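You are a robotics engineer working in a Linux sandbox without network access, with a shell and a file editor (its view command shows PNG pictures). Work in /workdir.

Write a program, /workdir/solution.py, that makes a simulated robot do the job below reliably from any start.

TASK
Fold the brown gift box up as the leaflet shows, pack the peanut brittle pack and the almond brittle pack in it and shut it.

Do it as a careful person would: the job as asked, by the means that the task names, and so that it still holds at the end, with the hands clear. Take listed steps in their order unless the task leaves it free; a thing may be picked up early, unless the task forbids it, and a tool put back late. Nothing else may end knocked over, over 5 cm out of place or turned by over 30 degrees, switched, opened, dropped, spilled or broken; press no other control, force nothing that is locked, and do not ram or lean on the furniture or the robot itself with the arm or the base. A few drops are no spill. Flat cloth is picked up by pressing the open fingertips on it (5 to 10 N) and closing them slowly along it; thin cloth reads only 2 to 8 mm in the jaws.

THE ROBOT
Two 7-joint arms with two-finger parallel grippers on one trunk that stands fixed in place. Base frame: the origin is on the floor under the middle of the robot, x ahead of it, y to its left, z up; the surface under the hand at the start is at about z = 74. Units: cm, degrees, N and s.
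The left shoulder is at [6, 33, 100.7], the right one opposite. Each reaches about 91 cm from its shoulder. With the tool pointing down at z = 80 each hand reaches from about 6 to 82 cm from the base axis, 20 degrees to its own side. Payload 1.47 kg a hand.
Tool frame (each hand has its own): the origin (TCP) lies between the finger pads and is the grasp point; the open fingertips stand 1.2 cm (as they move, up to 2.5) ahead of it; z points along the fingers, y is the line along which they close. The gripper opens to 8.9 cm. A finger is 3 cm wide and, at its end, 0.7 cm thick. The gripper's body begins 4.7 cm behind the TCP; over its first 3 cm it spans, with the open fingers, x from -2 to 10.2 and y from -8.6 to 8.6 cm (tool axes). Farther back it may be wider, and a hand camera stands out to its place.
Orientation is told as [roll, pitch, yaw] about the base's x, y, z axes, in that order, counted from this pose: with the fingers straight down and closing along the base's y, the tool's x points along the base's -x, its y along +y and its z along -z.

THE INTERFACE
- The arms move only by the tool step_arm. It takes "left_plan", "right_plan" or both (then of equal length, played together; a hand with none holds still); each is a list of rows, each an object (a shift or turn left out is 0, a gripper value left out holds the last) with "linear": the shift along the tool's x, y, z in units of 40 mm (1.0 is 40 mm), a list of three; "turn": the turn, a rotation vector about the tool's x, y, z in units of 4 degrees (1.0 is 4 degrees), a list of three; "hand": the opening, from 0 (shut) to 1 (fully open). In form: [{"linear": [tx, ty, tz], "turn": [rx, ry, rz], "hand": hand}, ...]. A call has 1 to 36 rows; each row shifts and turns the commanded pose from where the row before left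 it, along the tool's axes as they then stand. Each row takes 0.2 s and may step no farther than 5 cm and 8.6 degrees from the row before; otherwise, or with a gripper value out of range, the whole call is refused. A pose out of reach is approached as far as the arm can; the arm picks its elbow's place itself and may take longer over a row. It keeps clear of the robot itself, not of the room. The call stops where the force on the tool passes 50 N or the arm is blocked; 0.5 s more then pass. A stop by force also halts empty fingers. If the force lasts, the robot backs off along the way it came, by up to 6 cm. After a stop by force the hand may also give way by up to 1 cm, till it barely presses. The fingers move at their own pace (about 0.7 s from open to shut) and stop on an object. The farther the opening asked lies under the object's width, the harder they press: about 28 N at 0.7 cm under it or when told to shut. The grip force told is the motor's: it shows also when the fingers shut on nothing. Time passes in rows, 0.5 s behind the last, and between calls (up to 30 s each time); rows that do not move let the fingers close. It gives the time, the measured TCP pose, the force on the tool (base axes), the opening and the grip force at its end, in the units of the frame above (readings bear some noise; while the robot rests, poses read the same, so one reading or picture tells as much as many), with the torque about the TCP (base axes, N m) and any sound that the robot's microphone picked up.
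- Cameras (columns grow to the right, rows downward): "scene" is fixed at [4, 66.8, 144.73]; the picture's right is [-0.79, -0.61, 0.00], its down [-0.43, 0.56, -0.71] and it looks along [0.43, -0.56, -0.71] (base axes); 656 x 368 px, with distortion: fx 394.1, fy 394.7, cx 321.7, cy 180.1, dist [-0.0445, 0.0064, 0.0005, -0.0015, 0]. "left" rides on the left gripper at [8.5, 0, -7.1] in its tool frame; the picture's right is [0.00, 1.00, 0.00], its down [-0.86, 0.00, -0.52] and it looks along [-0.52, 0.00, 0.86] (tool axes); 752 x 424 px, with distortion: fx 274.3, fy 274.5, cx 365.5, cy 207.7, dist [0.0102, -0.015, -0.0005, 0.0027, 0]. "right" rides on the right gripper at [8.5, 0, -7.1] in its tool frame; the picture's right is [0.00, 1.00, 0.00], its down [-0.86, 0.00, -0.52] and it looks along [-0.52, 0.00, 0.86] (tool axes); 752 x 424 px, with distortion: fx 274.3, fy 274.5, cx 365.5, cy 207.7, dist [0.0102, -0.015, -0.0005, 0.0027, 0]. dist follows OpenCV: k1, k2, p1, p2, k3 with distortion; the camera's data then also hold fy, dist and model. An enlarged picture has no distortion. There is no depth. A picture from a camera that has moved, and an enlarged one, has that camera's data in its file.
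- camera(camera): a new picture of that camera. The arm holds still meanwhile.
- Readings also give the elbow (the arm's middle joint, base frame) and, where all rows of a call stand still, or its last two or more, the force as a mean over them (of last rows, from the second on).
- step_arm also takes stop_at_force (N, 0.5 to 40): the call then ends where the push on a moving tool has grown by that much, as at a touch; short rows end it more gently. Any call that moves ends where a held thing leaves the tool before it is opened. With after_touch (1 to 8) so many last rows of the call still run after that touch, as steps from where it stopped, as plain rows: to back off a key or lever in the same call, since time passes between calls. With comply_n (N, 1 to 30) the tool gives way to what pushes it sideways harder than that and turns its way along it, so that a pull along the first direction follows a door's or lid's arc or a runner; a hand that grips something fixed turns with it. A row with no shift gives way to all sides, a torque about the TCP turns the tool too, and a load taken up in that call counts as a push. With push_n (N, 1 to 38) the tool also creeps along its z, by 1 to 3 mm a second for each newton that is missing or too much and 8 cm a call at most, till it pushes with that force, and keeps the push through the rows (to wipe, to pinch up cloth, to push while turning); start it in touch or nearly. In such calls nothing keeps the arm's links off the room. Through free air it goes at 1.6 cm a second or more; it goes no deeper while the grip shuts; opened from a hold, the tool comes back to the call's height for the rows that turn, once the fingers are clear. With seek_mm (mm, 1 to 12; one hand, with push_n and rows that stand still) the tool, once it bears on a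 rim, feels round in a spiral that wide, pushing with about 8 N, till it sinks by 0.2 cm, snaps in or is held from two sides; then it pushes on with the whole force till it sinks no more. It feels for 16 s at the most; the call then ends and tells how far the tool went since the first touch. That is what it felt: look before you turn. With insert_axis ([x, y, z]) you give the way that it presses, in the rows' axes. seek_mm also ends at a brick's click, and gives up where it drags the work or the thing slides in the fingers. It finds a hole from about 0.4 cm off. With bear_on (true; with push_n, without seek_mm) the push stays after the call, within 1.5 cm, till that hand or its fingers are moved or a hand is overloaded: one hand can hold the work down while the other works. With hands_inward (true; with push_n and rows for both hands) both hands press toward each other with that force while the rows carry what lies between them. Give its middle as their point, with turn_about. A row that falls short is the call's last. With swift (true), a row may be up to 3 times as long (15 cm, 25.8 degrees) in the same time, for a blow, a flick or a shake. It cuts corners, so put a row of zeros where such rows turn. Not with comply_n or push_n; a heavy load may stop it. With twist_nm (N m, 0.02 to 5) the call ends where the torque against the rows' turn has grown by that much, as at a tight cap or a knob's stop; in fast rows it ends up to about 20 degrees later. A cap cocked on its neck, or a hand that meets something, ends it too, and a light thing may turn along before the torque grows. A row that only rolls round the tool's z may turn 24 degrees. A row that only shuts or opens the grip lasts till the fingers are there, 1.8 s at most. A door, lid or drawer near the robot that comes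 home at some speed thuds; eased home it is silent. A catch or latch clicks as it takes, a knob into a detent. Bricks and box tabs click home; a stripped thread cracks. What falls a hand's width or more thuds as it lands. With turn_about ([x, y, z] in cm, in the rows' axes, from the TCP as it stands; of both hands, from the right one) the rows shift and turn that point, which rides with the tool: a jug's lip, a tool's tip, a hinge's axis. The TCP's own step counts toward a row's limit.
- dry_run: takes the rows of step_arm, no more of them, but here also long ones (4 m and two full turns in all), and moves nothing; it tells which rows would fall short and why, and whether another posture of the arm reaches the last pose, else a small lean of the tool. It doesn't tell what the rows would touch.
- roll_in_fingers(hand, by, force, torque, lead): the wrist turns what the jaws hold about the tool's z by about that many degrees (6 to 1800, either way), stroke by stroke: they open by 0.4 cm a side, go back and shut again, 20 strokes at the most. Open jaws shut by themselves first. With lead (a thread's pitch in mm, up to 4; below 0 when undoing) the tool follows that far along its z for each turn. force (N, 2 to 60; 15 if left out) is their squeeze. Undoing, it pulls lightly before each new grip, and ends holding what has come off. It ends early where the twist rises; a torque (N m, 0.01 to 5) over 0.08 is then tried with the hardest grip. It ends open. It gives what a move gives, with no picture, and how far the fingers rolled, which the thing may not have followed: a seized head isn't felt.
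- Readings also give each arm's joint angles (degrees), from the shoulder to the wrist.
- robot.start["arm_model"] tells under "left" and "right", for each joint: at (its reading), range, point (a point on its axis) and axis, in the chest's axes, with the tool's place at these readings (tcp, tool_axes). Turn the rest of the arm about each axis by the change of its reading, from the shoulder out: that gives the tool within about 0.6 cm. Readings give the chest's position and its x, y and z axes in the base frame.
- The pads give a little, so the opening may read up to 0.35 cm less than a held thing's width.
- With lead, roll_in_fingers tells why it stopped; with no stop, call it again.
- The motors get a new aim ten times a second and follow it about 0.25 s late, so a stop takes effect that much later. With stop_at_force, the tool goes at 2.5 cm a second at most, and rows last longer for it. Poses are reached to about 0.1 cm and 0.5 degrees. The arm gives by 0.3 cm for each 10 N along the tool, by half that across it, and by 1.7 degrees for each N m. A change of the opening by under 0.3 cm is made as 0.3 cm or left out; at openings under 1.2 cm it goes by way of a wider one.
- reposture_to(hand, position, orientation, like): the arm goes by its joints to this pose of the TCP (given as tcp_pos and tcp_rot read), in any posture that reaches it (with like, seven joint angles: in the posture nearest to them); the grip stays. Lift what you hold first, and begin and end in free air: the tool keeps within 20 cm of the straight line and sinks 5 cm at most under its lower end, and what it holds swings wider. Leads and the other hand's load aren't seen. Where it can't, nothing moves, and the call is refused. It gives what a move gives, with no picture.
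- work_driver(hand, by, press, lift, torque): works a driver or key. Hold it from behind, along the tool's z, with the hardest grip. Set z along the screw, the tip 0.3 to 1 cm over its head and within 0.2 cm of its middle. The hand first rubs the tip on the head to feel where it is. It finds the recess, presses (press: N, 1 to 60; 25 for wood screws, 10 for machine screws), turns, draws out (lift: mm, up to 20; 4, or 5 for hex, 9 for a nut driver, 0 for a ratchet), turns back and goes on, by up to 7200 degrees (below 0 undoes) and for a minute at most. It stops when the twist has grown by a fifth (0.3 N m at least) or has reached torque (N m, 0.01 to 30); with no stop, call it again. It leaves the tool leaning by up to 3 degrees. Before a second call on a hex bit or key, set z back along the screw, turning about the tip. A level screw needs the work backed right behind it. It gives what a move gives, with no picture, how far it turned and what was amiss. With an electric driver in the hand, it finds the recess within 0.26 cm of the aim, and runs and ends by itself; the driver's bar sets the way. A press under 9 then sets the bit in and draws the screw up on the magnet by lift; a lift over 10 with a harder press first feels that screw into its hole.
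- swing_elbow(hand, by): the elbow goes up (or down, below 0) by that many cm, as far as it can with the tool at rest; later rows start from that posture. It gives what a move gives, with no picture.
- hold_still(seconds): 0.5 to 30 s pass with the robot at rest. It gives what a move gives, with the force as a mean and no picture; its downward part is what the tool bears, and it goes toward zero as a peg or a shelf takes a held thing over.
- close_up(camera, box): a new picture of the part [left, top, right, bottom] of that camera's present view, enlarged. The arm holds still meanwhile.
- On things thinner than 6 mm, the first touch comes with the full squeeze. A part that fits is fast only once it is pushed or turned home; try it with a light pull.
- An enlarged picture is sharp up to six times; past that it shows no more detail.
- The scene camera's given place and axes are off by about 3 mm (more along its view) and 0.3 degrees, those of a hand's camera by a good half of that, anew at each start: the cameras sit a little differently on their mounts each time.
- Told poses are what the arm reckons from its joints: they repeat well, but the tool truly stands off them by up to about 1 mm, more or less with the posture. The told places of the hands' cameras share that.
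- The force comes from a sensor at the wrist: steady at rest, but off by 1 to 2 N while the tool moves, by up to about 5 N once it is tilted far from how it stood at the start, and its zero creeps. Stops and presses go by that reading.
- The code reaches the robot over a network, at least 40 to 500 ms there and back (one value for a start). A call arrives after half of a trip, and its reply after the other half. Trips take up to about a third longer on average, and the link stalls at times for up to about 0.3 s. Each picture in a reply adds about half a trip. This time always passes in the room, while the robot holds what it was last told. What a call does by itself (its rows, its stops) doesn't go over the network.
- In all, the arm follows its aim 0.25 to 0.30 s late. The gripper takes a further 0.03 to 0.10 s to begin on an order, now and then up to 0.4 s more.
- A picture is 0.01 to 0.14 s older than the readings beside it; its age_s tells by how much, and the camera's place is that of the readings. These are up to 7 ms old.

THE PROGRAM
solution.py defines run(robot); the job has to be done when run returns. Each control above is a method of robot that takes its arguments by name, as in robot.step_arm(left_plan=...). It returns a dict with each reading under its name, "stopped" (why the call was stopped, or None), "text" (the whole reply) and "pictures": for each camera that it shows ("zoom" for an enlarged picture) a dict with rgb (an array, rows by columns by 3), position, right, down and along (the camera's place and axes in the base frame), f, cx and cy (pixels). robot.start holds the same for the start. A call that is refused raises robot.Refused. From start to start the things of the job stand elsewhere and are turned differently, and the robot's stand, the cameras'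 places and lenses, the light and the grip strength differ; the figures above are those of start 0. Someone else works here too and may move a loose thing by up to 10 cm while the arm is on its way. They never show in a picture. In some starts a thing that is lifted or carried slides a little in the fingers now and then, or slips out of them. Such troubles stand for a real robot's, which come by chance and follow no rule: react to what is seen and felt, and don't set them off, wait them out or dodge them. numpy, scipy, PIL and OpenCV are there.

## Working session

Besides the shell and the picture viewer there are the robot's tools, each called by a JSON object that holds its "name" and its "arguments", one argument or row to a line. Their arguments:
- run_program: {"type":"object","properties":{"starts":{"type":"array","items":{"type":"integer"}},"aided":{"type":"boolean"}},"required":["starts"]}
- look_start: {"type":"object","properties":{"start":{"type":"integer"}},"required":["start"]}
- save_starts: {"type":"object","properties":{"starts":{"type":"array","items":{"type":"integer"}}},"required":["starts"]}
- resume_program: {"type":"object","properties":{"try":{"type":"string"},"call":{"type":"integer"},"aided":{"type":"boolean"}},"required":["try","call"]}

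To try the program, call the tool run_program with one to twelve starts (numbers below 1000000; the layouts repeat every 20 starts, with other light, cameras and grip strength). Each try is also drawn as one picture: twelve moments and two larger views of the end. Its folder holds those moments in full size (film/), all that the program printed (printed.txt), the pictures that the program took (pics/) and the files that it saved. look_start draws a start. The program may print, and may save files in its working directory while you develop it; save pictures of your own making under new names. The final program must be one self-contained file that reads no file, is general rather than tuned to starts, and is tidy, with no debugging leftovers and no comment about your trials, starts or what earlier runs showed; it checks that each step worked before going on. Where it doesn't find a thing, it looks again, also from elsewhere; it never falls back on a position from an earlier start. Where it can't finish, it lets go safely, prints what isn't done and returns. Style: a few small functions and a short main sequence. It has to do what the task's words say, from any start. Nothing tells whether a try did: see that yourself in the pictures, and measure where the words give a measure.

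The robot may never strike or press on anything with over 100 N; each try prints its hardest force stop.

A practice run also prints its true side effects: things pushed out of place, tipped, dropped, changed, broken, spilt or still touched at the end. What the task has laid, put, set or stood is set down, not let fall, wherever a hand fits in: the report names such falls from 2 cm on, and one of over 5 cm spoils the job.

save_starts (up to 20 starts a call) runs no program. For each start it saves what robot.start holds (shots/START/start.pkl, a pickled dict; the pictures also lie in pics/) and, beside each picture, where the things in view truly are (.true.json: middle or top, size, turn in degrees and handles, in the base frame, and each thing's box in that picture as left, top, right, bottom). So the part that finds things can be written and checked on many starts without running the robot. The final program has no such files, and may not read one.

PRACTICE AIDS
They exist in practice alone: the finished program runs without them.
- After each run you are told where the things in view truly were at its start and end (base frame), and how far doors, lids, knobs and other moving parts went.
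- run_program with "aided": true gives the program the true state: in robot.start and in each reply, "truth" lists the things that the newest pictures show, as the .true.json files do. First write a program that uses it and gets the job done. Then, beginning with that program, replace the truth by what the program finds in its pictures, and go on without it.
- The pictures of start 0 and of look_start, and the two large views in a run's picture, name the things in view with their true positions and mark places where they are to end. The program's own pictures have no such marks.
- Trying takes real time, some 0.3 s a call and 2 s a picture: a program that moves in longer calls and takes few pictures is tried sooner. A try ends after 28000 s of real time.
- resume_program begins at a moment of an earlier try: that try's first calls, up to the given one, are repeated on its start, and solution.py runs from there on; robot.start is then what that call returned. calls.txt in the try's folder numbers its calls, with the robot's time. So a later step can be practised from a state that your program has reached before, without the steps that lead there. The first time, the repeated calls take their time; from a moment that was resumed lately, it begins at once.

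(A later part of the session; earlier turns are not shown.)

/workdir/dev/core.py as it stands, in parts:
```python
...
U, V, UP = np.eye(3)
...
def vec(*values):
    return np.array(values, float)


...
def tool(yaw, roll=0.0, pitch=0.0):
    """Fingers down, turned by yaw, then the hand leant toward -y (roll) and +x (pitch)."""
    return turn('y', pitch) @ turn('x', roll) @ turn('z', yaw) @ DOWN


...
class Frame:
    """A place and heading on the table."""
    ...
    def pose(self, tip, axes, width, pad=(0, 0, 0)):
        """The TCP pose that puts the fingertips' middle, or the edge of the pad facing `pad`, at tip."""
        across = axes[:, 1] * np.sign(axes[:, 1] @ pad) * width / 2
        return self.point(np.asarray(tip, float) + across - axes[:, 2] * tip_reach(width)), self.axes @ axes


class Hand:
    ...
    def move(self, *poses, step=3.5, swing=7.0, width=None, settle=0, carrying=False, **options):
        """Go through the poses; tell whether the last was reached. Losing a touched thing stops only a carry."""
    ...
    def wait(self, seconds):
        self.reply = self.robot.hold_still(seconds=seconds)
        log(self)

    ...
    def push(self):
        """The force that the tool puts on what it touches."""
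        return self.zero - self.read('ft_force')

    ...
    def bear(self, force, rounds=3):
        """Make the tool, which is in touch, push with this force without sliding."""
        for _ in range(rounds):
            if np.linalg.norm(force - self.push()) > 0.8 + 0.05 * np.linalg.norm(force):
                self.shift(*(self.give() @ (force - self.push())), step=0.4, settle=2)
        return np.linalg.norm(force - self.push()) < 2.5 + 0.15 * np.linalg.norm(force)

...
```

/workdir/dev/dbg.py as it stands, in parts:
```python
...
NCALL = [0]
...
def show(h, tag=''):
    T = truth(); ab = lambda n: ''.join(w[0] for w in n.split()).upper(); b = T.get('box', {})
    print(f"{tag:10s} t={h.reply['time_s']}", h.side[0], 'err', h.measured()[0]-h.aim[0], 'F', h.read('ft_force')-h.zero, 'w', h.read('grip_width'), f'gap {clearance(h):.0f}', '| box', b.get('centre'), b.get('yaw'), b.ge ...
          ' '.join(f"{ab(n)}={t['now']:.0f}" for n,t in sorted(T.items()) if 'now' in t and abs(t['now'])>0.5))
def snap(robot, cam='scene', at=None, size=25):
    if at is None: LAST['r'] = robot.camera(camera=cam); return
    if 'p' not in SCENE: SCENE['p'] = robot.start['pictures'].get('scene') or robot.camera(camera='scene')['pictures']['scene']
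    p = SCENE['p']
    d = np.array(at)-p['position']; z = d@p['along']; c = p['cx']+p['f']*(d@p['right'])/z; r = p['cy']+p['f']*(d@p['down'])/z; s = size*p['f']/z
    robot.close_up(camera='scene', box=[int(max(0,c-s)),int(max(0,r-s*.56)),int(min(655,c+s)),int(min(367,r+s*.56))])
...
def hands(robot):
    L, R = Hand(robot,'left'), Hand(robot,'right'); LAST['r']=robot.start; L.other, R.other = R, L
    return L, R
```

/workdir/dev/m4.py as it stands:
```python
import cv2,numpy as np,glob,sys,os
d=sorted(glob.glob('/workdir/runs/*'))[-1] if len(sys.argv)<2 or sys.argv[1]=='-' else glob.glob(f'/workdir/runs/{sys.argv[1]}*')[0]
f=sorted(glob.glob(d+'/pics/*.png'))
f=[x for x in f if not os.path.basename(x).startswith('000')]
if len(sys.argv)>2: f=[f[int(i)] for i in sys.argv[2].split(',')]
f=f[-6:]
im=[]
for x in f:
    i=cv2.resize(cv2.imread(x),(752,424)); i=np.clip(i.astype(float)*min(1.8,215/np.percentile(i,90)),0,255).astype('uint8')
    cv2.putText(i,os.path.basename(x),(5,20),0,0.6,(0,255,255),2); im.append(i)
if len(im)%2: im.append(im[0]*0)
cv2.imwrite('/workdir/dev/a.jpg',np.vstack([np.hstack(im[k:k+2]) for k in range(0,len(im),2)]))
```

```bash
cd /workdir; head -16 runs/032_start4/printed.txt | cut -c1-220; python3 dev/m4.py
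```

```text
start      t=234.2 l err [0. 0. 0.] F [-2.   5.5 33.7] w 6.4 gap 13 | box [47.9, 19.1, 74.1] 3.0 0 FW=50 IW=10 LBE=89 LFE=89 LS=77 RBE=90 RFE=89 RS=75 WT=5
pin        t=235.4 l err [-0.03 -0.33 -0.08] F [ 0.7  0.5 30.2] w 6.32 gap 13 | box [47.9, 19.1, 74.1] 3.0 0 FW=50 IW=10 LBE=89 LFE=89 LS=77 RBE=90 RFE=89 RS=75 WT=5
lead       t=238.1 r err [ 0.05  0.   -0.01] F [-0.5 -0.2 -0.7] w 0.0 gap 18 | box [47.9, 19.1, 74.1] 3.0 0 FW=50 IW=10 LBE=89 LFE=89 LS=77 RBE=90 RFE=89 RS=75 WT=5
5.0,6.3,20 t=239.5 r err [ 0.11 -0.   -0.02] F [-0.5 -0.6 -0.8] w 0.0 gap 15 | box [47.9, 19.1, 74.1] 3.0 0 FW=56 IW=10 LBE=89 LFE=89 LS=77 RBE=90 RFE=89 RS=75 WT=5
2.5,7.4,20 t=240.8 r err [ 0.04 -0.04 -0.01] F [-0.2 -1.1 -0.8] w 0.0 gap 13 | box [47.9, 19.1, 74.1] 3.0 0 FW=74 IW=10 LBE=89 LFE=89 LS=77 RBE=90 RFE=89 RS=75 WT=6
0.0,7.8,20 t=242.0 r err [ 0.02 -0.    0.06] F [-0.8 -1.3 -0.8] w 0.0 gap 11 | box [47.9, 19.1, 74.1] 3.0 0 FW=89 IW=11 LBE=89 LFE=89 LS=77 RBE=90 RFE=89 RS=75 WT=7
-1.3,7.5,15 t=243.1 r err [ 0.07 -0.01  0.1 ] F [-0.1 -2.1  0.3] w 0.0 gap 10 | box [47.9, 19.1, 74.1] 3.0 0 FW=94 IW=16 LBE=89 LFE=106 LS=77 RBE=90 RFE=104 RS=75 WT=12
-2.3,6.8,10 t=244.1 r err [ 0.07 -0.03  0.24] F [ 0.3 -2.4  2.6] w 0.0 gap 9 | box [47.9, 19.1, 74.1] 3.0 0 FW=96 IW=23 LBE=89 LFE=123 LS=76 RBE=90 RFE=119 RS=74 WT=19
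-2.9,6.0,3 t=245.2 r err [0.07 0.13 0.35] F [ 0.5 -1.3  3.9] w 0.0 gap 7 | box [47.9, 19.1, 74.1] 3.0 0 FW=99 IW=24 LBE=89 LFE=130 LS=72 RBE=90 RFE=133 RS=74 WT=31
-3.1,5.3,-4 t=245.9 r err [0.03 0.21 0.47] F [0.3 0.  4.8] w 0.0 gap 4 | box [47.9, 19.1, 74.1] 3.0 0 FW=99 IW=24 LBE=89 LFE=128 LS=72 RBE=90 RFE=132 RS=73 WT=43
-3.1,5.3,-4 t=247.3 r err [0.02 0.23 0.44] F [0.2 0.2 4.7] w 1.27 gap 5 | box [47.9, 19.1, 74.1] 3.0 0 FW=99 IW=24 LBE=89 LFE=129 LS=72 RBE=90 RFE=130 RS=72 WT=43
-3.1,5.3,-4 t=248.1 r err [0.02 0.24 0.43] F [0.4 0.3 4.9] w 2.0 gap 5 | box [47.9, 19.1, 74.1] 3.0 0 FW=99 IW=24 LBE=89 LFE=129 LS=72 RBE=90 RFE=130 RS=72 WT=43
-3.1,5.3,-4 t=249.4 r err [0.02 0.24 0.42] F [0.5 0.4 4.9] w 2.73 gap 5 | box [47.9, 19.1, 74.1] 3.0 0 FW=99 IW=24 LBE=89 LFE=128 LS=72 RBE=90 RFE=128 RS=72 WT=44
-3.1,5.3,-4 t=250.2 r err [0.04 0.3  0.43] F [0.6 0.9 4.8] w 3.43 gap 5 | box [47.9, 19.1, 74.1] 3.0 0 FW=99 IW=23 LBE=89 LFE=128 LS=72 RBE=90 RFE=128 RS=72 WT=44
-3.1,5.3,-4 t=251.6 r err [0.02 0.3  0.41] F [0.  0.4 4.3] w 4.08 gap 5 | box [47.9, 19.1, 74.1] 3.0 0 FW=98 IW=23 LBE=89 LFE=127 LS=72 RBE=90 RFE=127 RS=72 WT=44
-3.1,5.3,-4 t=252.9 r err [0.01 0.3  0.43] F [0.2 0.8 4.5] w 4.64 gap 5 | box [47.9, 19.1, 74.1] 3.0 0 FW=98 IW=23 LBE=89 LFE=127 LS=72 RBE=90 RFE=127 RS=72 WT=44
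```

View /workdir/dev/a.jpg

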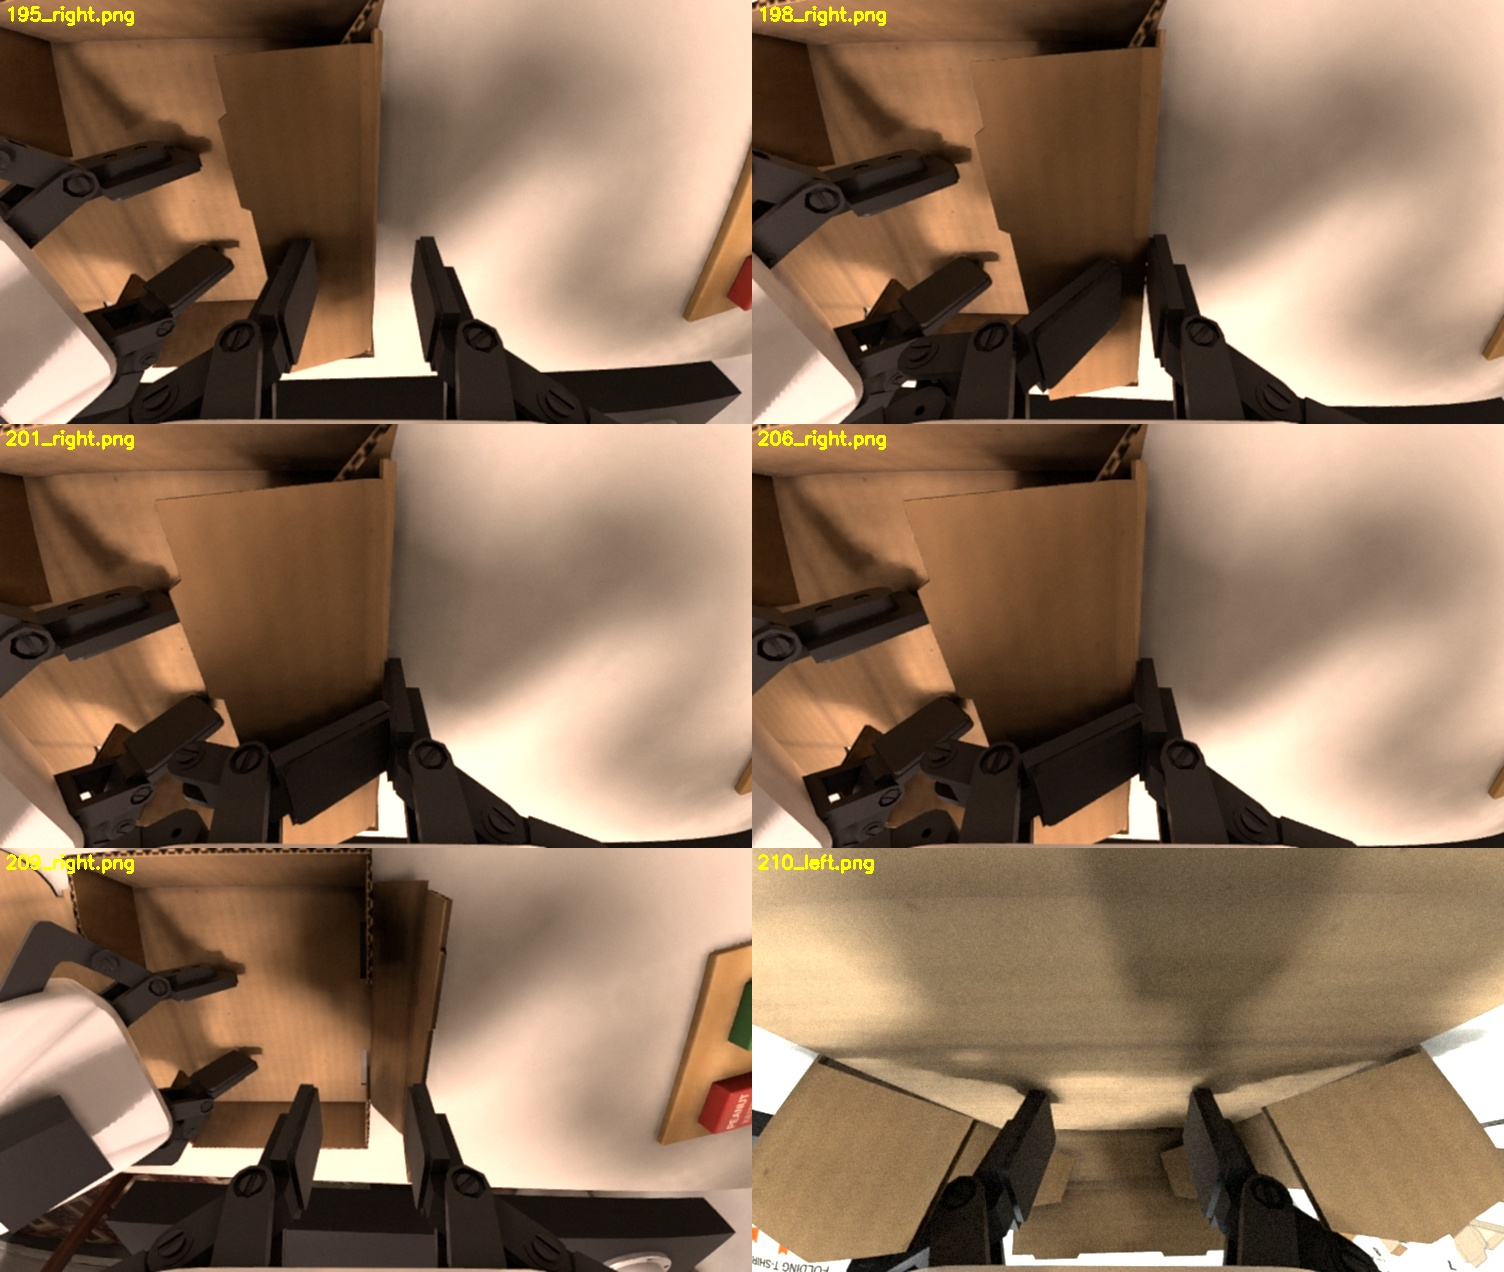

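```bash
cd /workdir; cat > dev/e2.py <<'EOF'
def chain(fw, tau, s):
    iw = max(min(tau/2, 24), tau-90); wt = tau-iw
    d = lambda a: vec(np.cos(np.radians(a)), np.sin(np.radians(a)))
    return vec(0,0.2)+4.45*d(fw)+0.75*d(fw+wt)+s*d(fw+tau)+0.15*d(fw+tau-90)
def run(robot):
    L, R = hands(robot)
    box = Frame(47.9,19.1,3.0)
    show(L,'start')
    L.bear(-30*UP); show(L,'pin')
    def at(x, z, lean, k):
        f = vec(0,np.cos(np.radians(lean)),np.sin(np.radians(lean)))
        return box.pose(vec(0,-7.65-x,z)+(1.5-k)*f, tool(90,lean), 0)
    R.move(box.pose((0,-16,13), tool(180), 0), width=0)
    R.move(at(8,12,30,3))
    R.move(at(8,6.5,30,3)); show(R,'lead')
    path = [(3,8,30,3),(-0.8,8.6,30,3),(-2.2,8.8,30,3),(-2.2,8.8,30,1.3)]
    path += [(*chain(84,t,4.1),30,1.3) for t in (50,65)]
    path += [(*chain(84,t,2.8)-vec(0,.4),l,0) for t,l in ((80,28),(95,20),(110,12),(125,5))]
    path += [(*chain(f,t,s)-vec(0,.3),0,0) for f,t,s in ((86,140,3),(88,155,3.1),(90,168,3.2),(90,180,3.2))]
    path += [(-0.6,1.1,0,0)]
    for i,p in enumerate(path):
        R.move(at(*p), step=1); show(R,'%.1f,%.1f,%.0f'%p[:3])
        if i in (3,7,10,12,14): snap(robot,'right')
    R.wait(2); show(R,'held')
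    R.move(at(-1.8,1.5,0,0), at(-1.8,9,0,0)); show(R,'up')
    snap(robot,'left')
    print('CALL', NCALL)
EOF
cat dev/core.py dev/dbg.py dev/fold.py dev/e2.py > solution.py
```

```text
(no output)
```

{"name": "resume_program", "arguments": {
  "try": "runs/028_start4",
  "call": 143,
  "aided": true
}}

```text
start 4: the program ran to its end; ended at 265 s after 28 calls; force stops 0; side effects: gift box is still touched; picture: runs/033_start4/film.png
truly, at the start (base frame, cm): brown gift box middle [48.0, 19.1, 74.1], turned 3.0 degrees; peanut brittle pack middle [43.7, -24.6, 75.7], turned 22.0 degrees; brown gift box inside top [48.0, 19.2, 74.3], turned 3.0 degrees; almond brittle pack middle [52.4, -21.2, 75.7], turned 22.0 degrees; brittle board middle [48.1, -22.9, 74.4], turned 22.0 degrees; brown gift box left side middle [37.1, 18.5, 74.1], turned to 0.0 degrees (shut 90.0, open 0.0); brown gift box front wall middle [48.5, 9.2, 74.1], turned to -0.0 degrees (shut 90.0, open 0.0); brown gift box left front ear middle [37.6, 8.4, 74.1], turned to -0.0 degrees (shut 90.0, open 0.0); brown gift box wall top middle [48.6, 6.6, 74.1], turned to -0.0 degrees (shut 90.0, open 0.0); brown gift box back wall middle [47.5, 29.0, 74.1], turned to -0.0 degrees (shut 90.0, open 0.0); brown gift box left back ear middle [36.6, 28.4, 74.1], turned to 0.0 degrees (shut 90.0, open 0.0); brown gift box inner wall middle [48.8, 4.0, 74.1], turned to 0.0 degrees (shut 90.0, open 0.0); brown gift box right side middle [58.9, 19.6, 74.1], turned to 0.0 degrees (shut 90.0, open 0.0); brown gift box right front ear middle [59.4, 9.5, 74.1], turned to -0.0 degrees (shut 90.0, open 0.0); brown gift box right back ear middle [58.4, 29.5, 74.1], turned to 0.0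 degrees (shut 90.0, open 0.0); brown gift box lid middle [47.0, 38.4, 74.1], turned to 0.0 degrees (shut 90.0, open 0.0)
truly, at the end (base frame, cm): brown gift box middle [48.0, 18.8, 74.1], turned 2.0 degrees; peanut brittle pack middle [43.7, -24.6, 75.7], turned 22.0 degrees; brown gift box inside top [48.0, 19.0, 74.3], turned 2.0 degrees; brown gift box back wall middle [47.6, 28.7, 74.1], turned to 0.0 degrees (shut 90.0, open 0.0); brown gift box left back ear middle [41.2, 25.9, 76.8], turned to 88.8 degrees (shut 90.0, open 0.0); brown gift box inner wall middle [48.3, 10.3, 79.6], turned to 66.0 degrees (shut 90.0, open 0.0); brown gift box right back ear middle [54.3, 26.4, 76.8], turned to 90.0 degrees (shut 90.0, open 0.0); brown gift box left side middle [39.0, 18.5, 76.4], turned to 80.6 degrees (shut 90.0, open 0.0); brown gift box wall top middle [48.4, 8.5, 78.2], turned to 27.8 degrees (shut 90.0, open 0.0); brown gift box right side middle [57.1, 19.1, 76.4], turned to 79.0 degrees (shut 90.0, open 0.0); brown gift box front wall middle [48.3, 9.8, 76.0], turned to 54.2 degrees (shut 90.0, open 0.0); brown gift box left front ear middle [42.1, 11.1, 76.8], turned to 87.7 degrees (shut 90.0, open 0.0); brown gift box right front ear middle [54.6, 11.6, 76.9], turned to 87.0 degrees (shut 90.0, open 0.0); brown gift box lid middle [47.3, 38.1, 74.1], turned to -0.0 degrees (shut 90.0, open 0.0); brown gift box left lid wing middle [37.4, 38.0, 74.2], turned to 0.0 degrees (shut 90.0, open 0.0); brown gift box right lid wing middle [57.2, 38.8, 74.2], turned to 0.0 degrees (shut 90.0, open 0.0)
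truly, parts that move: brown gift box left side turns from 90 (shut) to 0 (open) degrees: 0 at the start, 0 to 87.6 on the way, 80.6 at the end; brown gift box front wall turns from 90 (shut) to 0 (open) degrees: -0 at the start, -0 to 94.9 on the way, 54.2 at the end; brown gift box left front ear turns from 90 (shut) to 0 (open) degrees: -0 at the start, -0 to 115.9 on the way, 87.7 at the end; brown gift box wall top turns from 90 (shut) to 0 (open) degrees: -0 at the start, -0 to 53.8 on the way, 27.8 at the end; brown gift box back wall turns from 90 (shut) to 0 (open) degrees: -0 at the start, -0 to -0 on the way, 0 at the end; brown gift box left back ear turns from 90 (shut) to 0 (open) degrees: 0 at the start, 0 to 88.9 on the way, 88.8 at the end; brown gift box inner wall turns from 90 (shut) to 0 (open) degrees: 0 at the start, 0 to 117.6 on the way, 66 at the end; brown gift box right side turns from 90 (shut) to 0 (open) degrees: 0 at the start, 0 to 87.6 on the way, 79 at the end
,8.4,30 t=248.5 r err [ 0.03 -0.02  0.23] F [-1.4 -1.7  2.2] w 0.0 gap 9 | box [47.9, 19.1, 74.1] 3.0 0 FW=93 IW=19 LBE=89 LFE=103 LS=77 RBE=90 RFE=101 RS=75 WT=14
-3.4,7.5,30 t=249.4 r err [0.04 0.09 0.34] F [-1.  -0.6  3.5] w 0.0 gap 8 | box [47.9, 19.1, 74.1] 3.0 0 FW=94 IW=26 LBE=89 LFE=108 LS=77 RBE=90 RFE=105 RS=75 WT=22
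-2.8,5.6,28 t=250.4 r err [0.05 0.14 0.55] F [-2.1 -1.4  6.4] w 0.0 gap 7 | box [47.9, 19.1, 74.1] 3.0 0 FW=95 IW=28 LBE=89 LFE=111 LS=77 RBE=90 RFE=108 RS=75 WT=35
-3.0,4.7,20 t=251.4 r err [0.08 0.15 0.91] F [-3.7 -3.6 11.4] w 0.0 gap 7 | box [47.9, 19.1, 74.1] 3.0 0 FW=95 IW=28 LBE=89 LFE=115 LS=78 RBE=90 RFE=114 RS=78 WT=45
-3.0,3.8,12 t=252.5 r err [0.1  0.17 1.63] F [-8.6 -8.1 22.9] w 0.0 gap 6 | box [47.9, 19.1, 74.1] 3.0 0 FW=95 IW=31 LBE=89 LFE=116 LS=79 RBE=90 RFE=116 RS=79 WT=46
-2.8,3.1,5 t=253.3 r err [0.08 0.37 2.25] F [-10.3  -8.4  29.4] w 0.0 gap 6 | box [47.9, 19.1, 74.1] 3.0 0 FW=94 IW=38 LBE=89 LFE=116 LS=80 RBE=90 RFE=116 RS=80 WT=44
-2.6,2.3,0 t=254.1 r err [0.07 0.47 2.86] F [-11.9  -8.1  37.2] w 0.0 gap 5 | box [47.9, 19.1, 74.1] 3.0 0 FW=94 IW=47 LBE=89 LFE=116 LS=80 RBE=90 RFE=116 RS=80 WT=40
-2.1,1.7,0 t=254.9 r err [0.04 0.96 3.43] F [-12.9  -4.8  42.3] w 0.0 gap 5 | box [47.9, 19.1, 74.1] 3.0 0 FW=94 IW=47 LBE=89 LFE=116 LS=81 RBE=90 RFE=116 RS=81 WT=42
   !! 256.2 right stopped in row 1 (right hand): the arm was blocked; the commanded pose is now the measured one []
-1.6,1.3,0 t=256.2 r err [0. 0. 0.] F [-1.1 -1.9  4.1] w 0.0 gap 5 | box [48.0, 19.1, 74.1] 3.0 0 FW=93 IW=44 LBE=89 LFE=110 LS=82 RBE=90 RFE=109 RS=82 WT=45
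   !! 257.1 right stopped in row 1 (left hand): the held thing left the tool; the commanded pose is now the measured one ['stopped in row 1 (left hand): the held thing left the tool; the commanded pose is now the measured one']
-0.9,1.2,0 t=258.9 r err [-0.14  0.36  0.01] F [-0.7  2.8  0. ] w 0.0 gap 6 | box [48.0, 18.8, 74.1] 2.0 0 FW=89 IW=113 LBE=89 LFE=90 LS=88 RBE=90 RFE=90 RS=88 WT=54
-0.6,1.1,0 t=259.7 r err [-0.16  0.42 -0.03] F [-1.5  3.   0.2] w 0.0 gap 6 | box [48.0, 18.8, 74.1] 2.0 0 FW=90 IW=117 LBE=89 LFE=90 LS=88 RBE=90 RFE=90 RS=88 WT=54
held       t=262.4 r err [-0.14  0.34 -0.03] F [-0.7  3.2 -0.7] w 0.0 gap 6 | box [48.0, 18.8, 74.1] 2.0 0 FW=90 IW=118 LBE=89 LFE=90 LS=88 RBE=90 RFE=90 RS=88 WT=54
up         t=264.5 r err [-0.03  0.01 -0.13] F [ 0.   0.4 -0.7] w 0.0 gap 6 | box [48.0, 18.8, 74.1] 2.0 0 FW=54 IW=66 LBE=89 LFE=88 LS=81 RBE=90 RFE=87 RS=79 WT=28
CALL [22]
```

```bash
cd /workdir; head -12 runs/033_start4/printed.txt | cut -c1-220; python3 dev/m4.py
```

```text
start      t=234.2 l err [0. 0. 0.] F [-2.   5.5 33.7] w 6.4 gap 13 | box [47.9, 19.1, 74.1] 3.0 0 FW=50 IW=10 LBE=89 LFE=89 LS=77 RBE=90 RFE=89 RS=75 WT=5
pin        t=235.4 l err [-0.03 -0.33 -0.08] F [ 0.7  0.6 30.1] w 6.32 gap 13 | box [47.9, 19.1, 74.1] 3.0 0 FW=50 IW=10 LBE=89 LFE=89 LS=77 RBE=90 RFE=89 RS=75 WT=5
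lead       t=241.5 r err [ 0.11  0.01 -0.01] F [-0.9 -0.3 -0.3] w 0.0 gap 19 | box [47.9, 19.1, 74.1] 3.0 0 FW=50 IW=10 LBE=89 LFE=89 LS=77 RBE=90 RFE=89 RS=75 WT=5
3.0,8.0,30 t=243.4 r err [-0.01  0.01  0.02] F [-1.1 -0.8 -0.8] w 0.0 gap 15 | box [47.9, 19.1, 74.1] 3.0 0 FW=64 IW=10 LBE=89 LFE=89 LS=77 RBE=90 RFE=89 RS=75 WT=5
-0.8,8.6,30 t=245.6 r err [-0.   -0.01  0.06] F [-1.3 -1.2  0. ] w 0.0 gap 12 | box [47.9, 19.1, 74.1] 3.0 0 FW=89 IW=11 LBE=89 LFE=89 LS=77 RBE=90 RFE=89 RS=75 WT=7
-2.2,8.8,30 t=246.6 r err [ 0.08 -0.06  0.  ] F [-0.7 -1.8 -0.1] w 0.0 gap 11 | box [47.9, 19.1, 74.1] 3.0 0 FW=93 IW=15 LBE=89 LFE=101 LS=77 RBE=90 RFE=100 RS=75 WT=11
-2.2,8.8,30 t=247.6 r err [ 0.01 -0.09  0.06] F [-1.2 -1.9  0.5] w 0.0 gap 9 | box [47.9, 19.1, 74.1] 3.0 0 FW=93 IW=16 LBE=89 LFE=103 LS=77 RBE=90 RFE=101 RS=75 WT=11
-2.5,8.4,30 t=248.5 r err [ 0.03 -0.02  0.23] F [-1.4 -1.7  2.2] w 0.0 gap 9 | box [47.9, 19.1, 74.1] 3.0 0 FW=93 IW=19 LBE=89 LFE=103 LS=77 RBE=90 RFE=101 RS=75 WT=14
-3.4,7.5,30 t=249.4 r err [0.04 0.09 0.34] F [-1.  -0.6  3.5] w 0.0 gap 8 | box [47.9, 19.1, 74.1] 3.0 0 FW=94 IW=26 LBE=89 LFE=108 LS=77 RBE=90 RFE=105 RS=75 WT=22
-2.8,5.6,28 t=250.4 r err [0.05 0.14 0.55] F [-2.1 -1.4  6.4] w 0.0 gap 7 | box [47.9, 19.1, 74.1] 3.0 0 FW=95 IW=28 LBE=89 LFE=111 LS=77 RBE=90 RFE=108 RS=75 WT=35
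-3.0,4.7,20 t=251.4 r err [0.08 0.15 0.91] F [-3.7 -3.6 11.4] w 0.0 gap 7 | box [47.9, 19.1, 74.1] 3.0 0 FW=95 IW=28 LBE=89 LFE=115 LS=78 RBE=90 RFE=114 RS=78 WT=45
-3.0,3.8,12 t=252.5 r err [0.1  0.17 1.63] F [-8.6 -8.1 22.9] w 0.0 gap 6 | box [47.9, 19.1, 74.1] 3.0 0 FW=95 IW=31 LBE=89 LFE=116 LS=79 RBE=90 RFE=116 RS=79 WT=46
```

View /workdir/dev/a.jpg

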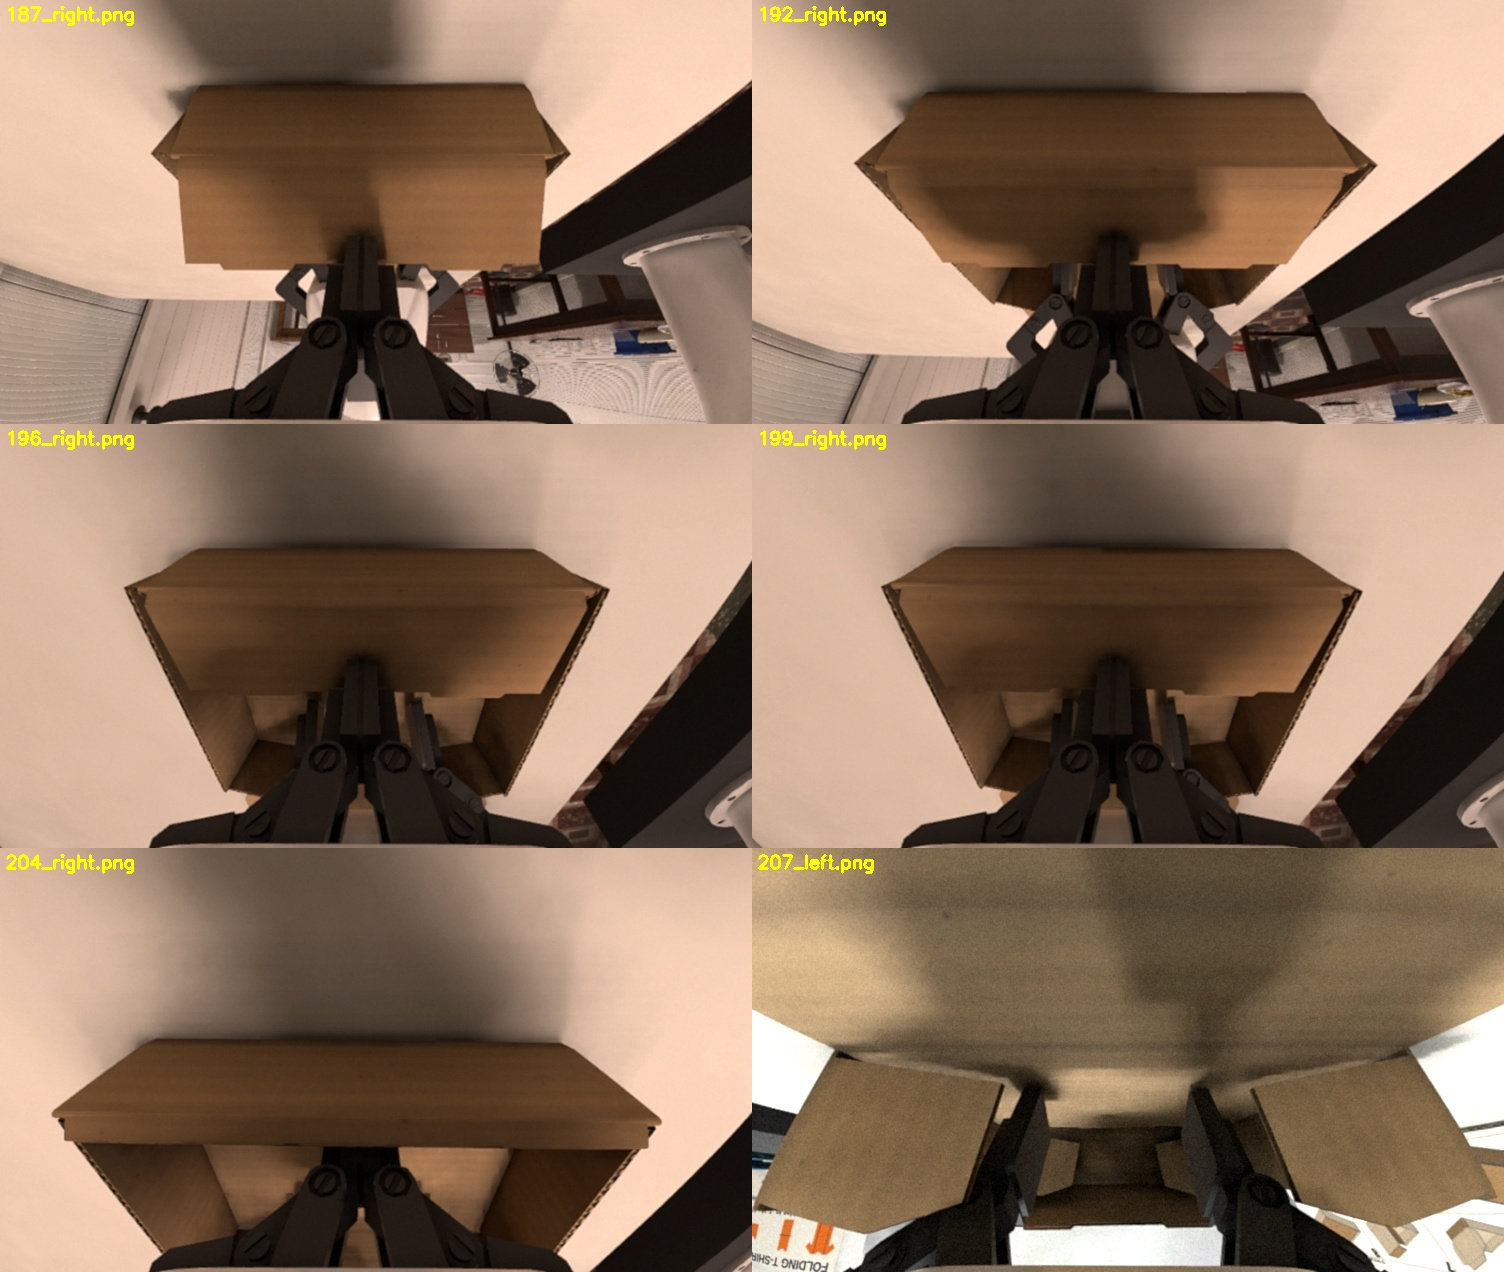

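```bash
cd /workdir; cat > dev/e2.py <<'EOF'
def chain(fw, tau, s):
    iw = max(min(tau/2, 24), tau-90); wt = tau-iw
    d = lambda a: vec(np.cos(np.radians(a)), np.sin(np.radians(a)))
    return vec(0,0.2)+4.45*d(fw)+0.75*d(fw+wt)+s*d(fw+tau)+0.15*d(fw+tau-90)
def run(robot):
    L, R = hands(robot)
    box = Frame(47.9,19.1,3.0)
    show(L,'start')
    L.bear(-30*UP); show(L,'pin')
    def at(x, z, lean, k):
        f = vec(0,np.cos(np.radians(lean)),np.sin(np.radians(lean)))
        return box.pose(vec(0,-7.65-x,z)+(1.5-k)*f, tool(90,lean), 0)
    R.move(box.pose((0,-16,13), tool(180), 0), width=0)
    R.move(at(8,12,0,3))
    R.move(at(8,6.5,0,3)); show(R,'lead')
    path = [(3,8,0,3),(-0.8,8.6,0,3),(-2.4,8.6,0,3),(-2.4,8.6,0,2.2)]
    path += [(*chain(f,t,4.1)-vec(0,.3),0,2.2) for f,t in ((86,48),(82,62),(80,76),(80,90))]
    path += [(*chain(f,t,s)-vec(0,.6),0,0) for f,t,s in ((83,100,1.7),(87,114,1.7),(89,130,2.2))]
    path += [(*chain(f,t,s)-vec(0,.4),0,0) for f,t,s in ((90,145,2.7),(90,160,3.1),(90,170,3.2),(90,180,3.2))]
    path += [(-0.5,0.9,0,0),(-0.1,0.7,0,0)]
    for i,p in enumerate(path):
        R.move(at(*p), step=1); show(R,'%.1f,%.1f,%.0f'%p[:3])
        if i in (3,7,10,12,16): snap(robot,'right')
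        if np.linalg.norm(R.push())>28: break
    R.wait(2); show(R,'held')
    R.move(at(-1.8,max(p[1],1.5),0,0), at(-1.8,9,0,0)); show(R,'up')
    snap(robot,'left')
    print('CALL', NCALL)
EOF
cat dev/core.py dev/dbg.py dev/fold.py dev/e2.py > solution.py
```

```text
(no output)
```

{"name": "resume_program", "arguments": {
  "try": "runs/028_start4",
  "call": 143,
  "aided": true
}}

```text
start 4: the program ran to its end; ended at 257 s after 19 calls; force stops 0; side effects: gift box is still touched; picture: runs/034_start4/film.png
truly, at the start (base frame, cm): brown gift box middle [48.0, 19.1, 74.1], turned 3.0 degrees; peanut brittle pack middle [43.7, -24.6, 75.7], turned 22.0 degrees; brown gift box inside top [48.0, 19.2, 74.3], turned 3.0 degrees; almond brittle pack middle [52.4, -21.2, 75.7], turned 22.0 degrees; brittle board middle [48.1, -22.9, 74.4], turned 22.0 degrees; brown gift box left side middle [37.1, 18.5, 74.1], turned to 0.0 degrees (shut 90.0, open 0.0); brown gift box front wall middle [48.5, 9.2, 74.1], turned to -0.0 degrees (shut 90.0, open 0.0); brown gift box left front ear middle [37.6, 8.4, 74.1], turned to -0.0 degrees (shut 90.0, open 0.0); brown gift box wall top middle [48.6, 6.6, 74.1], turned to -0.0 degrees (shut 90.0, open 0.0); brown gift box back wall middle [47.5, 29.0, 74.1], turned to -0.0 degrees (shut 90.0, open 0.0); brown gift box left back ear middle [36.6, 28.4, 74.1], turned to 0.0 degrees (shut 90.0, open 0.0); brown gift box inner wall middle [48.8, 4.0, 74.1], turned to 0.0 degrees (shut 90.0, open 0.0); brown gift box right side middle [58.9, 19.6, 74.1], turned to 0.0 degrees (shut 90.0, open 0.0); brown gift box right front ear middle [59.4, 9.5, 74.1], turned to -0.0 degrees (shut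 90.0, open 0.0); brown gift box right back ear middle [58.4, 29.5, 74.1], turned to 0.0 degrees (shut 90.0, open 0.0); brown gift box lid middle [47.0, 38.4, 74.1], turned to 0.0 degrees (shut 90.0, open 0.0)
truly, at the end (base frame, cm): brown gift box middle [47.9, 19.1, 74.1], turned 3.0 degrees; peanut brittle pack middle [43.7, -24.6, 75.7], turned 22.0 degrees; brown gift box inside top [47.9, 19.3, 74.3], turned 3.0 degrees; brown gift box back wall middle [47.4, 29.1, 74.1], turned to 0.0 degrees (shut 90.0, open 0.0); brown gift box left back ear middle [41.0, 26.2, 76.8], turned to 88.9 degrees (shut 90.0, open 0.0); brown gift box inner wall middle [48.5, 8.9, 80.7], turned to 23.7 degrees (shut 90.0, open 0.0); brown gift box right back ear middle [54.1, 26.8, 76.8], turned to 90.0 degrees (shut 90.0, open 0.0); brown gift box wall top middle [48.5, 8.8, 78.2], turned to 18.1 degrees (shut 90.0, open 0.0); brown gift box left side middle [38.9, 18.7, 76.4], turned to 79.9 degrees (shut 90.0, open 0.0); brown gift box right side middle [57.0, 19.6, 76.4], turned to 79.0 degrees (shut 90.0, open 0.0); brown gift box front wall middle [48.4, 10.2, 76.0], turned to 54.5 degrees (shut 90.0, open 0.0); brown gift box left front ear middle [42.1, 11.5, 76.9], turned to 89.3 degrees (shut 90.0, open 0.0); brown gift box right front ear middle [54.6, 12.1, 76.9], turned to 89.4 degrees (shut 90.0, open 0.0); brown gift box lid middle [47.0, 38.4, 74.2], turned to -0.0 degrees (shut 90.0, open 0.0); brown gift box left lid wing middle [37.0, 38.2, 74.2], turned to 0.0 degrees (shut 90.0, open 0.0); brown gift box right lid wing middle [56.8, 39.2, 74.2], turned to 0.0 degrees (shut 90.0, open 0.0)
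truly, parts that move: brown gift box left side turns from 90 (shut) to 0 (open) degrees: 0 at the start, 0 to 79.9 on the way, 79.9 at the end; brown gift box front wall turns from 90 (shut) to 0 (open) degrees: -0 at the start, -0 to 95.6 on the way, 54.5 at the end; brown gift box left front ear turns from 90 (shut) to 0 (open) degrees: -0 at the start, -0 to 118.2 on the way, 89.3 at the end; brown gift box wall top turns from 90 (shut) to 0 (open) degrees: -0 at the start, -0 to 41 on the way, 18.1 at the end; brown gift box back wall turns from 90 (shut) to 0 (open) degrees: -0 at the start, -0 to -0 on the way, 0 at the end; brown gift box left back ear turns from 90 (shut) to 0 (open) degrees: 0 at the start, 0 to 88.9 on the way, 88.9 at the end; brown gift box inner wall turns from 90 (shut) to 0 (open) degrees: 0 at the start, 0 to 47.4 on the way, 23.7 at the end; brown gift box right side turns from 90 (shut) to 0 (open) degrees: 0 at the start, 0 to 79.7 on the way, 79 at the end
start      t=234.2 l err [0. 0. 0.] F [-2.   5.5 33.7] w 6.4 gap 13 | box [47.9, 19.1, 74.1] 3.0 0 FW=50 IW=10 LBE=89 LFE=89 LS=77 RBE=90 RFE=89 RS=75 WT=5
pin        t=235.4 l err [-0.03 -0.33 -0.08] F [ 0.7  0.6 30.1] w 6.32 gap 13 | box [47.9, 19.1, 74.1] 3.0 0 FW=50 IW=10 LBE=89 LFE=89 LS=77 RBE=90 RFE=89 RS=75 WT=5
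lead       t=241.1 r err [ 0.1   0.05 -0.03] F [ 0.   0.2 -0.3] w 0.0 gap 19 | box [47.9, 19.1, 74.1] 3.0 0 FW=50 IW=10 LBE=89 LFE=89 LS=77 RBE=90 RFE=89 RS=75 WT=5
3.0,8.0,0  t=243.7 r err [ 0.04 -0.12 -0.06] F [-0.3 -0.1 -0.9] w 0.0 gap 14 | box [47.9, 19.1, 74.1] 3.0 0 FW=65 IW=10 LBE=89 LFE=89 LS=77 RBE=90 RFE=89 RS=75 WT=5
-0.8,8.6,0 t=245.8 r err [ 0.07 -0.12 -0.03] F [ 0.2 -0.6  0. ] w 0.0 gap 10 | box [47.9, 19.1, 74.1] 3.0 0 FW=88 IW=11 LBE=89 LFE=89 LS=77 RBE=90 RFE=89 RS=75 WT=7
-2.4,8.6,0 t=246.8 r err [-0.   -0.12 -0.1 ] F [ 1.  -1.8  0.3] w 0.0 gap 8 | box [47.9, 19.1, 74.1] 3.0 0 FW=94 IW=16 LBE=89 LFE=106 LS=77 RBE=90 RFE=104 RS=75 WT=12
-2.4,8.6,0 t=247.6 r err [-0.   -0.22 -0.1 ] F [-0.3 -2.4  0. ] w 0.0 gap 8 | box [47.9, 19.1, 74.1] 3.0 0 FW=95 IW=19 LBE=89 LFE=112 LS=77 RBE=90 RFE=108 RS=75 WT=15
-2.7,8.1,0 t=248.5 r err [ 0.   -0.03  0.09] F [-1.3 -1.9  2.3] w 0.0 gap 7 | box [47.9, 19.1, 74.1] 3.0 0 FW=95 IW=23 LBE=89 LFE=116 LS=76 RBE=90 RFE=110 RS=74 WT=18
-3.0,7.5,0 t=249.3 r err [0.03 0.07 0.2 ] F [-0.4 -0.8  3.3] w 0.0 gap 7 | box [47.9, 19.1, 74.1] 3.0 0 FW=95 IW=26 LBE=89 LFE=116 LS=76 RBE=90 RFE=110 RS=74 WT=23
-3.4,6.6,0 t=250.1 r err [-0.01  0.11  0.25] F [0.2 0.4 3.3] w 0.0 gap 6 | box [47.9, 19.1, 74.1] 3.0 0 FW=95 IW=26 LBE=89 LFE=115 LS=76 RBE=90 RFE=110 RS=74 WT=34
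-3.9,5.6,0 t=251.1 r err [0.02 0.02 0.52] F [-2.2 -3.6  7.3] w 0.0 gap 6 | box [47.9, 19.1, 74.1] 3.0 0 FW=96 IW=30 LBE=89 LFE=116 LS=76 RBE=90 RFE=116 RS=76 WT=41
-1.9,4.3,0 t=252.2 r err [ 0.14 -0.01  1.34] F [ -6.2 -10.   19.5] w 0.0 gap 6 | box [47.9, 19.1, 74.1] 3.0 0 FW=96 IW=42 LBE=89 LFE=117 LS=77 RBE=90 RFE=117 RS=77 WT=36
-2.2,3.6,0 t=252.9 r err [ 0.34 -0.04  1.87] F [ -7.2 -13.5  27.3] w 0.0 gap 6 | box [47.9, 19.1, 74.1] 3.0 0 FW=95 IW=47 LBE=89 LFE=117 LS=78 RBE=90 RFE=117 RS=78 WT=34
held       t=255.5 r err [0.36 0.02 1.63] F [-4.6 -9.3 22.8] w 0.0 gap 6 | box [47.9, 19.1, 74.1] 3.0 0 FW=94 IW=47 LBE=89 LFE=118 LS=80 RBE=90 RFE=119 RS=80 WT=38
up         t=256.8 r err [-0.07 -0.06 -0.07] F [-0.1  0.3 -0.6] w 0.0 gap 6 | box [47.9, 19.1, 74.1] 3.0 0 FW=55 IW=24 LBE=89 LFE=89 LS=80 RBE=90 RFE=90 RS=79 WT=18
CALL [16]
```

```bash
cd /workdir; head -12 runs/034_start4/printed.txt | cut -c1-220; python3 dev/m4.py
```

```text
start      t=234.2 l err [0. 0. 0.] F [-2.   5.5 33.7] w 6.4 gap 13 | box [47.9, 19.1, 74.1] 3.0 0 FW=50 IW=10 LBE=89 LFE=89 LS=77 RBE=90 RFE=89 RS=75 WT=5
pin        t=235.4 l err [-0.03 -0.33 -0.08] F [ 0.7  0.6 30.1] w 6.32 gap 13 | box [47.9, 19.1, 74.1] 3.0 0 FW=50 IW=10 LBE=89 LFE=89 LS=77 RBE=90 RFE=89 RS=75 WT=5
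lead       t=241.1 r err [ 0.1   0.05 -0.03] F [ 0.   0.2 -0.3] w 0.0 gap 19 | box [47.9, 19.1, 74.1] 3.0 0 FW=50 IW=10 LBE=89 LFE=89 LS=77 RBE=90 RFE=89 RS=75 WT=5
3.0,8.0,0  t=243.7 r err [ 0.04 -0.12 -0.06] F [-0.3 -0.1 -0.9] w 0.0 gap 14 | box [47.9, 19.1, 74.1] 3.0 0 FW=65 IW=10 LBE=89 LFE=89 LS=77 RBE=90 RFE=89 RS=75 WT=5
-0.8,8.6,0 t=245.8 r err [ 0.07 -0.12 -0.03] F [ 0.2 -0.6  0. ] w 0.0 gap 10 | box [47.9, 19.1, 74.1] 3.0 0 FW=88 IW=11 LBE=89 LFE=89 LS=77 RBE=90 RFE=89 RS=75 WT=7
-2.4,8.6,0 t=246.8 r err [-0.   -0.12 -0.1 ] F [ 1.  -1.8  0.3] w 0.0 gap 8 | box [47.9, 19.1, 74.1] 3.0 0 FW=94 IW=16 LBE=89 LFE=106 LS=77 RBE=90 RFE=104 RS=75 WT=12
-2.4,8.6,0 t=247.6 r err [-0.   -0.22 -0.1 ] F [-0.3 -2.4  0. ] w 0.0 gap 8 | box [47.9, 19.1, 74.1] 3.0 0 FW=95 IW=19 LBE=89 LFE=112 LS=77 RBE=90 RFE=108 RS=75 WT=15
-2.7,8.1,0 t=248.5 r err [ 0.   -0.03  0.09] F [-1.3 -1.9  2.3] w 0.0 gap 7 | box [47.9, 19.1, 74.1] 3.0 0 FW=95 IW=23 LBE=89 LFE=116 LS=76 RBE=90 RFE=110 RS=74 WT=18
-3.0,7.5,0 t=249.3 r err [0.03 0.07 0.2 ] F [-0.4 -0.8  3.3] w 0.0 gap 7 | box [47.9, 19.1, 74.1] 3.0 0 FW=95 IW=26 LBE=89 LFE=116 LS=76 RBE=90 RFE=110 RS=74 WT=23
-3.4,6.6,0 t=250.1 r err [-0.01  0.11  0.25] F [0.2 0.4 3.3] w 0.0 gap 6 | box [47.9, 19.1, 74.1] 3.0 0 FW=95 IW=26 LBE=89 LFE=115 LS=76 RBE=90 RFE=110 RS=74 WT=34
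-3.9,5.6,0 t=251.1 r err [0.02 0.02 0.52] F [-2.2 -3.6  7.3] w 0.0 gap 6 | box [47.9, 19.1, 74.1] 3.0 0 FW=96 IW=30 LBE=89 LFE=116 LS=76 RBE=90 RFE=116 RS=76 WT=41
-1.9,4.3,0 t=252.2 r err [ 0.14 -0.01  1.34] F [ -6.2 -10.   19.5] w 0.0 gap 6 | box [47.9, 19.1, 74.1] 3.0 0 FW=96 IW=42 LBE=89 LFE=117 LS=77 RBE=90 RFE=117 RS=77 WT=36
```

```bash
cd /workdir; tail -3 runs/034_start4/calls.txt; cat > dev/e2.py <<'EOF'
def run(robot):
    L, R = hands(robot)
    box = Frame(47.9,19.1,3.0)
    show(L,'start')
    L.bear(-30*UP); show(L,'pin')
    def at(x, z, lean, k):
        f = vec(0,np.cos(np.radians(lean)),np.sin(np.radians(lean)))
        return box.pose(vec(0,-7.65-x,z)+(1.5-k)*f, tool(90,lean), 0)
    R.move(at(0,11,0,3),at(6,11,0,3), width=0)
    R.move(at(6,5.8,0,3)); show(R,'lead')
    path = [(1.5,6.1,0,3),(-0.3,6.2,0,3),(-0.8,5.6,0,3),(-1.1,4.9,0,3),(-1.3,4.2,0,3),(-1.6,3.5,0,3),(-1.9,2.9,0,3)]
    for i,p in enumerate(path):
        R.move(at(*p), step=1); show(R,'%.1f,%.1f,%.0f'%p[:3])
        if np.linalg.norm(R.push())>28: break
    snap(robot,'right')
    R.wait(3); show(R,'held')
    print('CALL', NCALL)
    path = [(-2.0,4.8,0,3),(-0.5,4.9,0,0),(-1.6,4.7,0,0),(-2.2,4,0,0),(-2.6,3,0,0),(-2.4,2.2,0,0),(-1.9,1.5,0,0),(-1.3,1.1,0,0),(-0.8,0.9,0,0),(-0.4,0.8,0,0)]
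    for i,p in enumerate(path):
        R.move(at(*p), step=1); show(R,'%.1f,%.1f,%.0f'%p[:3])
        if np.linalg.norm(R.push())>28: break
    snap(robot,'right')
    R.wait(2); show(R,'held')
    R.move(at(-1.8,max(p[1],1.5),0,0), at(-1.8,9,0,0)); show(R,'up')
    snap(robot,'left')
    print('CALL', NCALL)
EOF
cat dev/core.py dev/dbg.py dev/fold.py dev/e2.py > solution.py
```

```text
160 255.5 s hold_still
161 256.8 s step_arm
162 256.9 s camera
```

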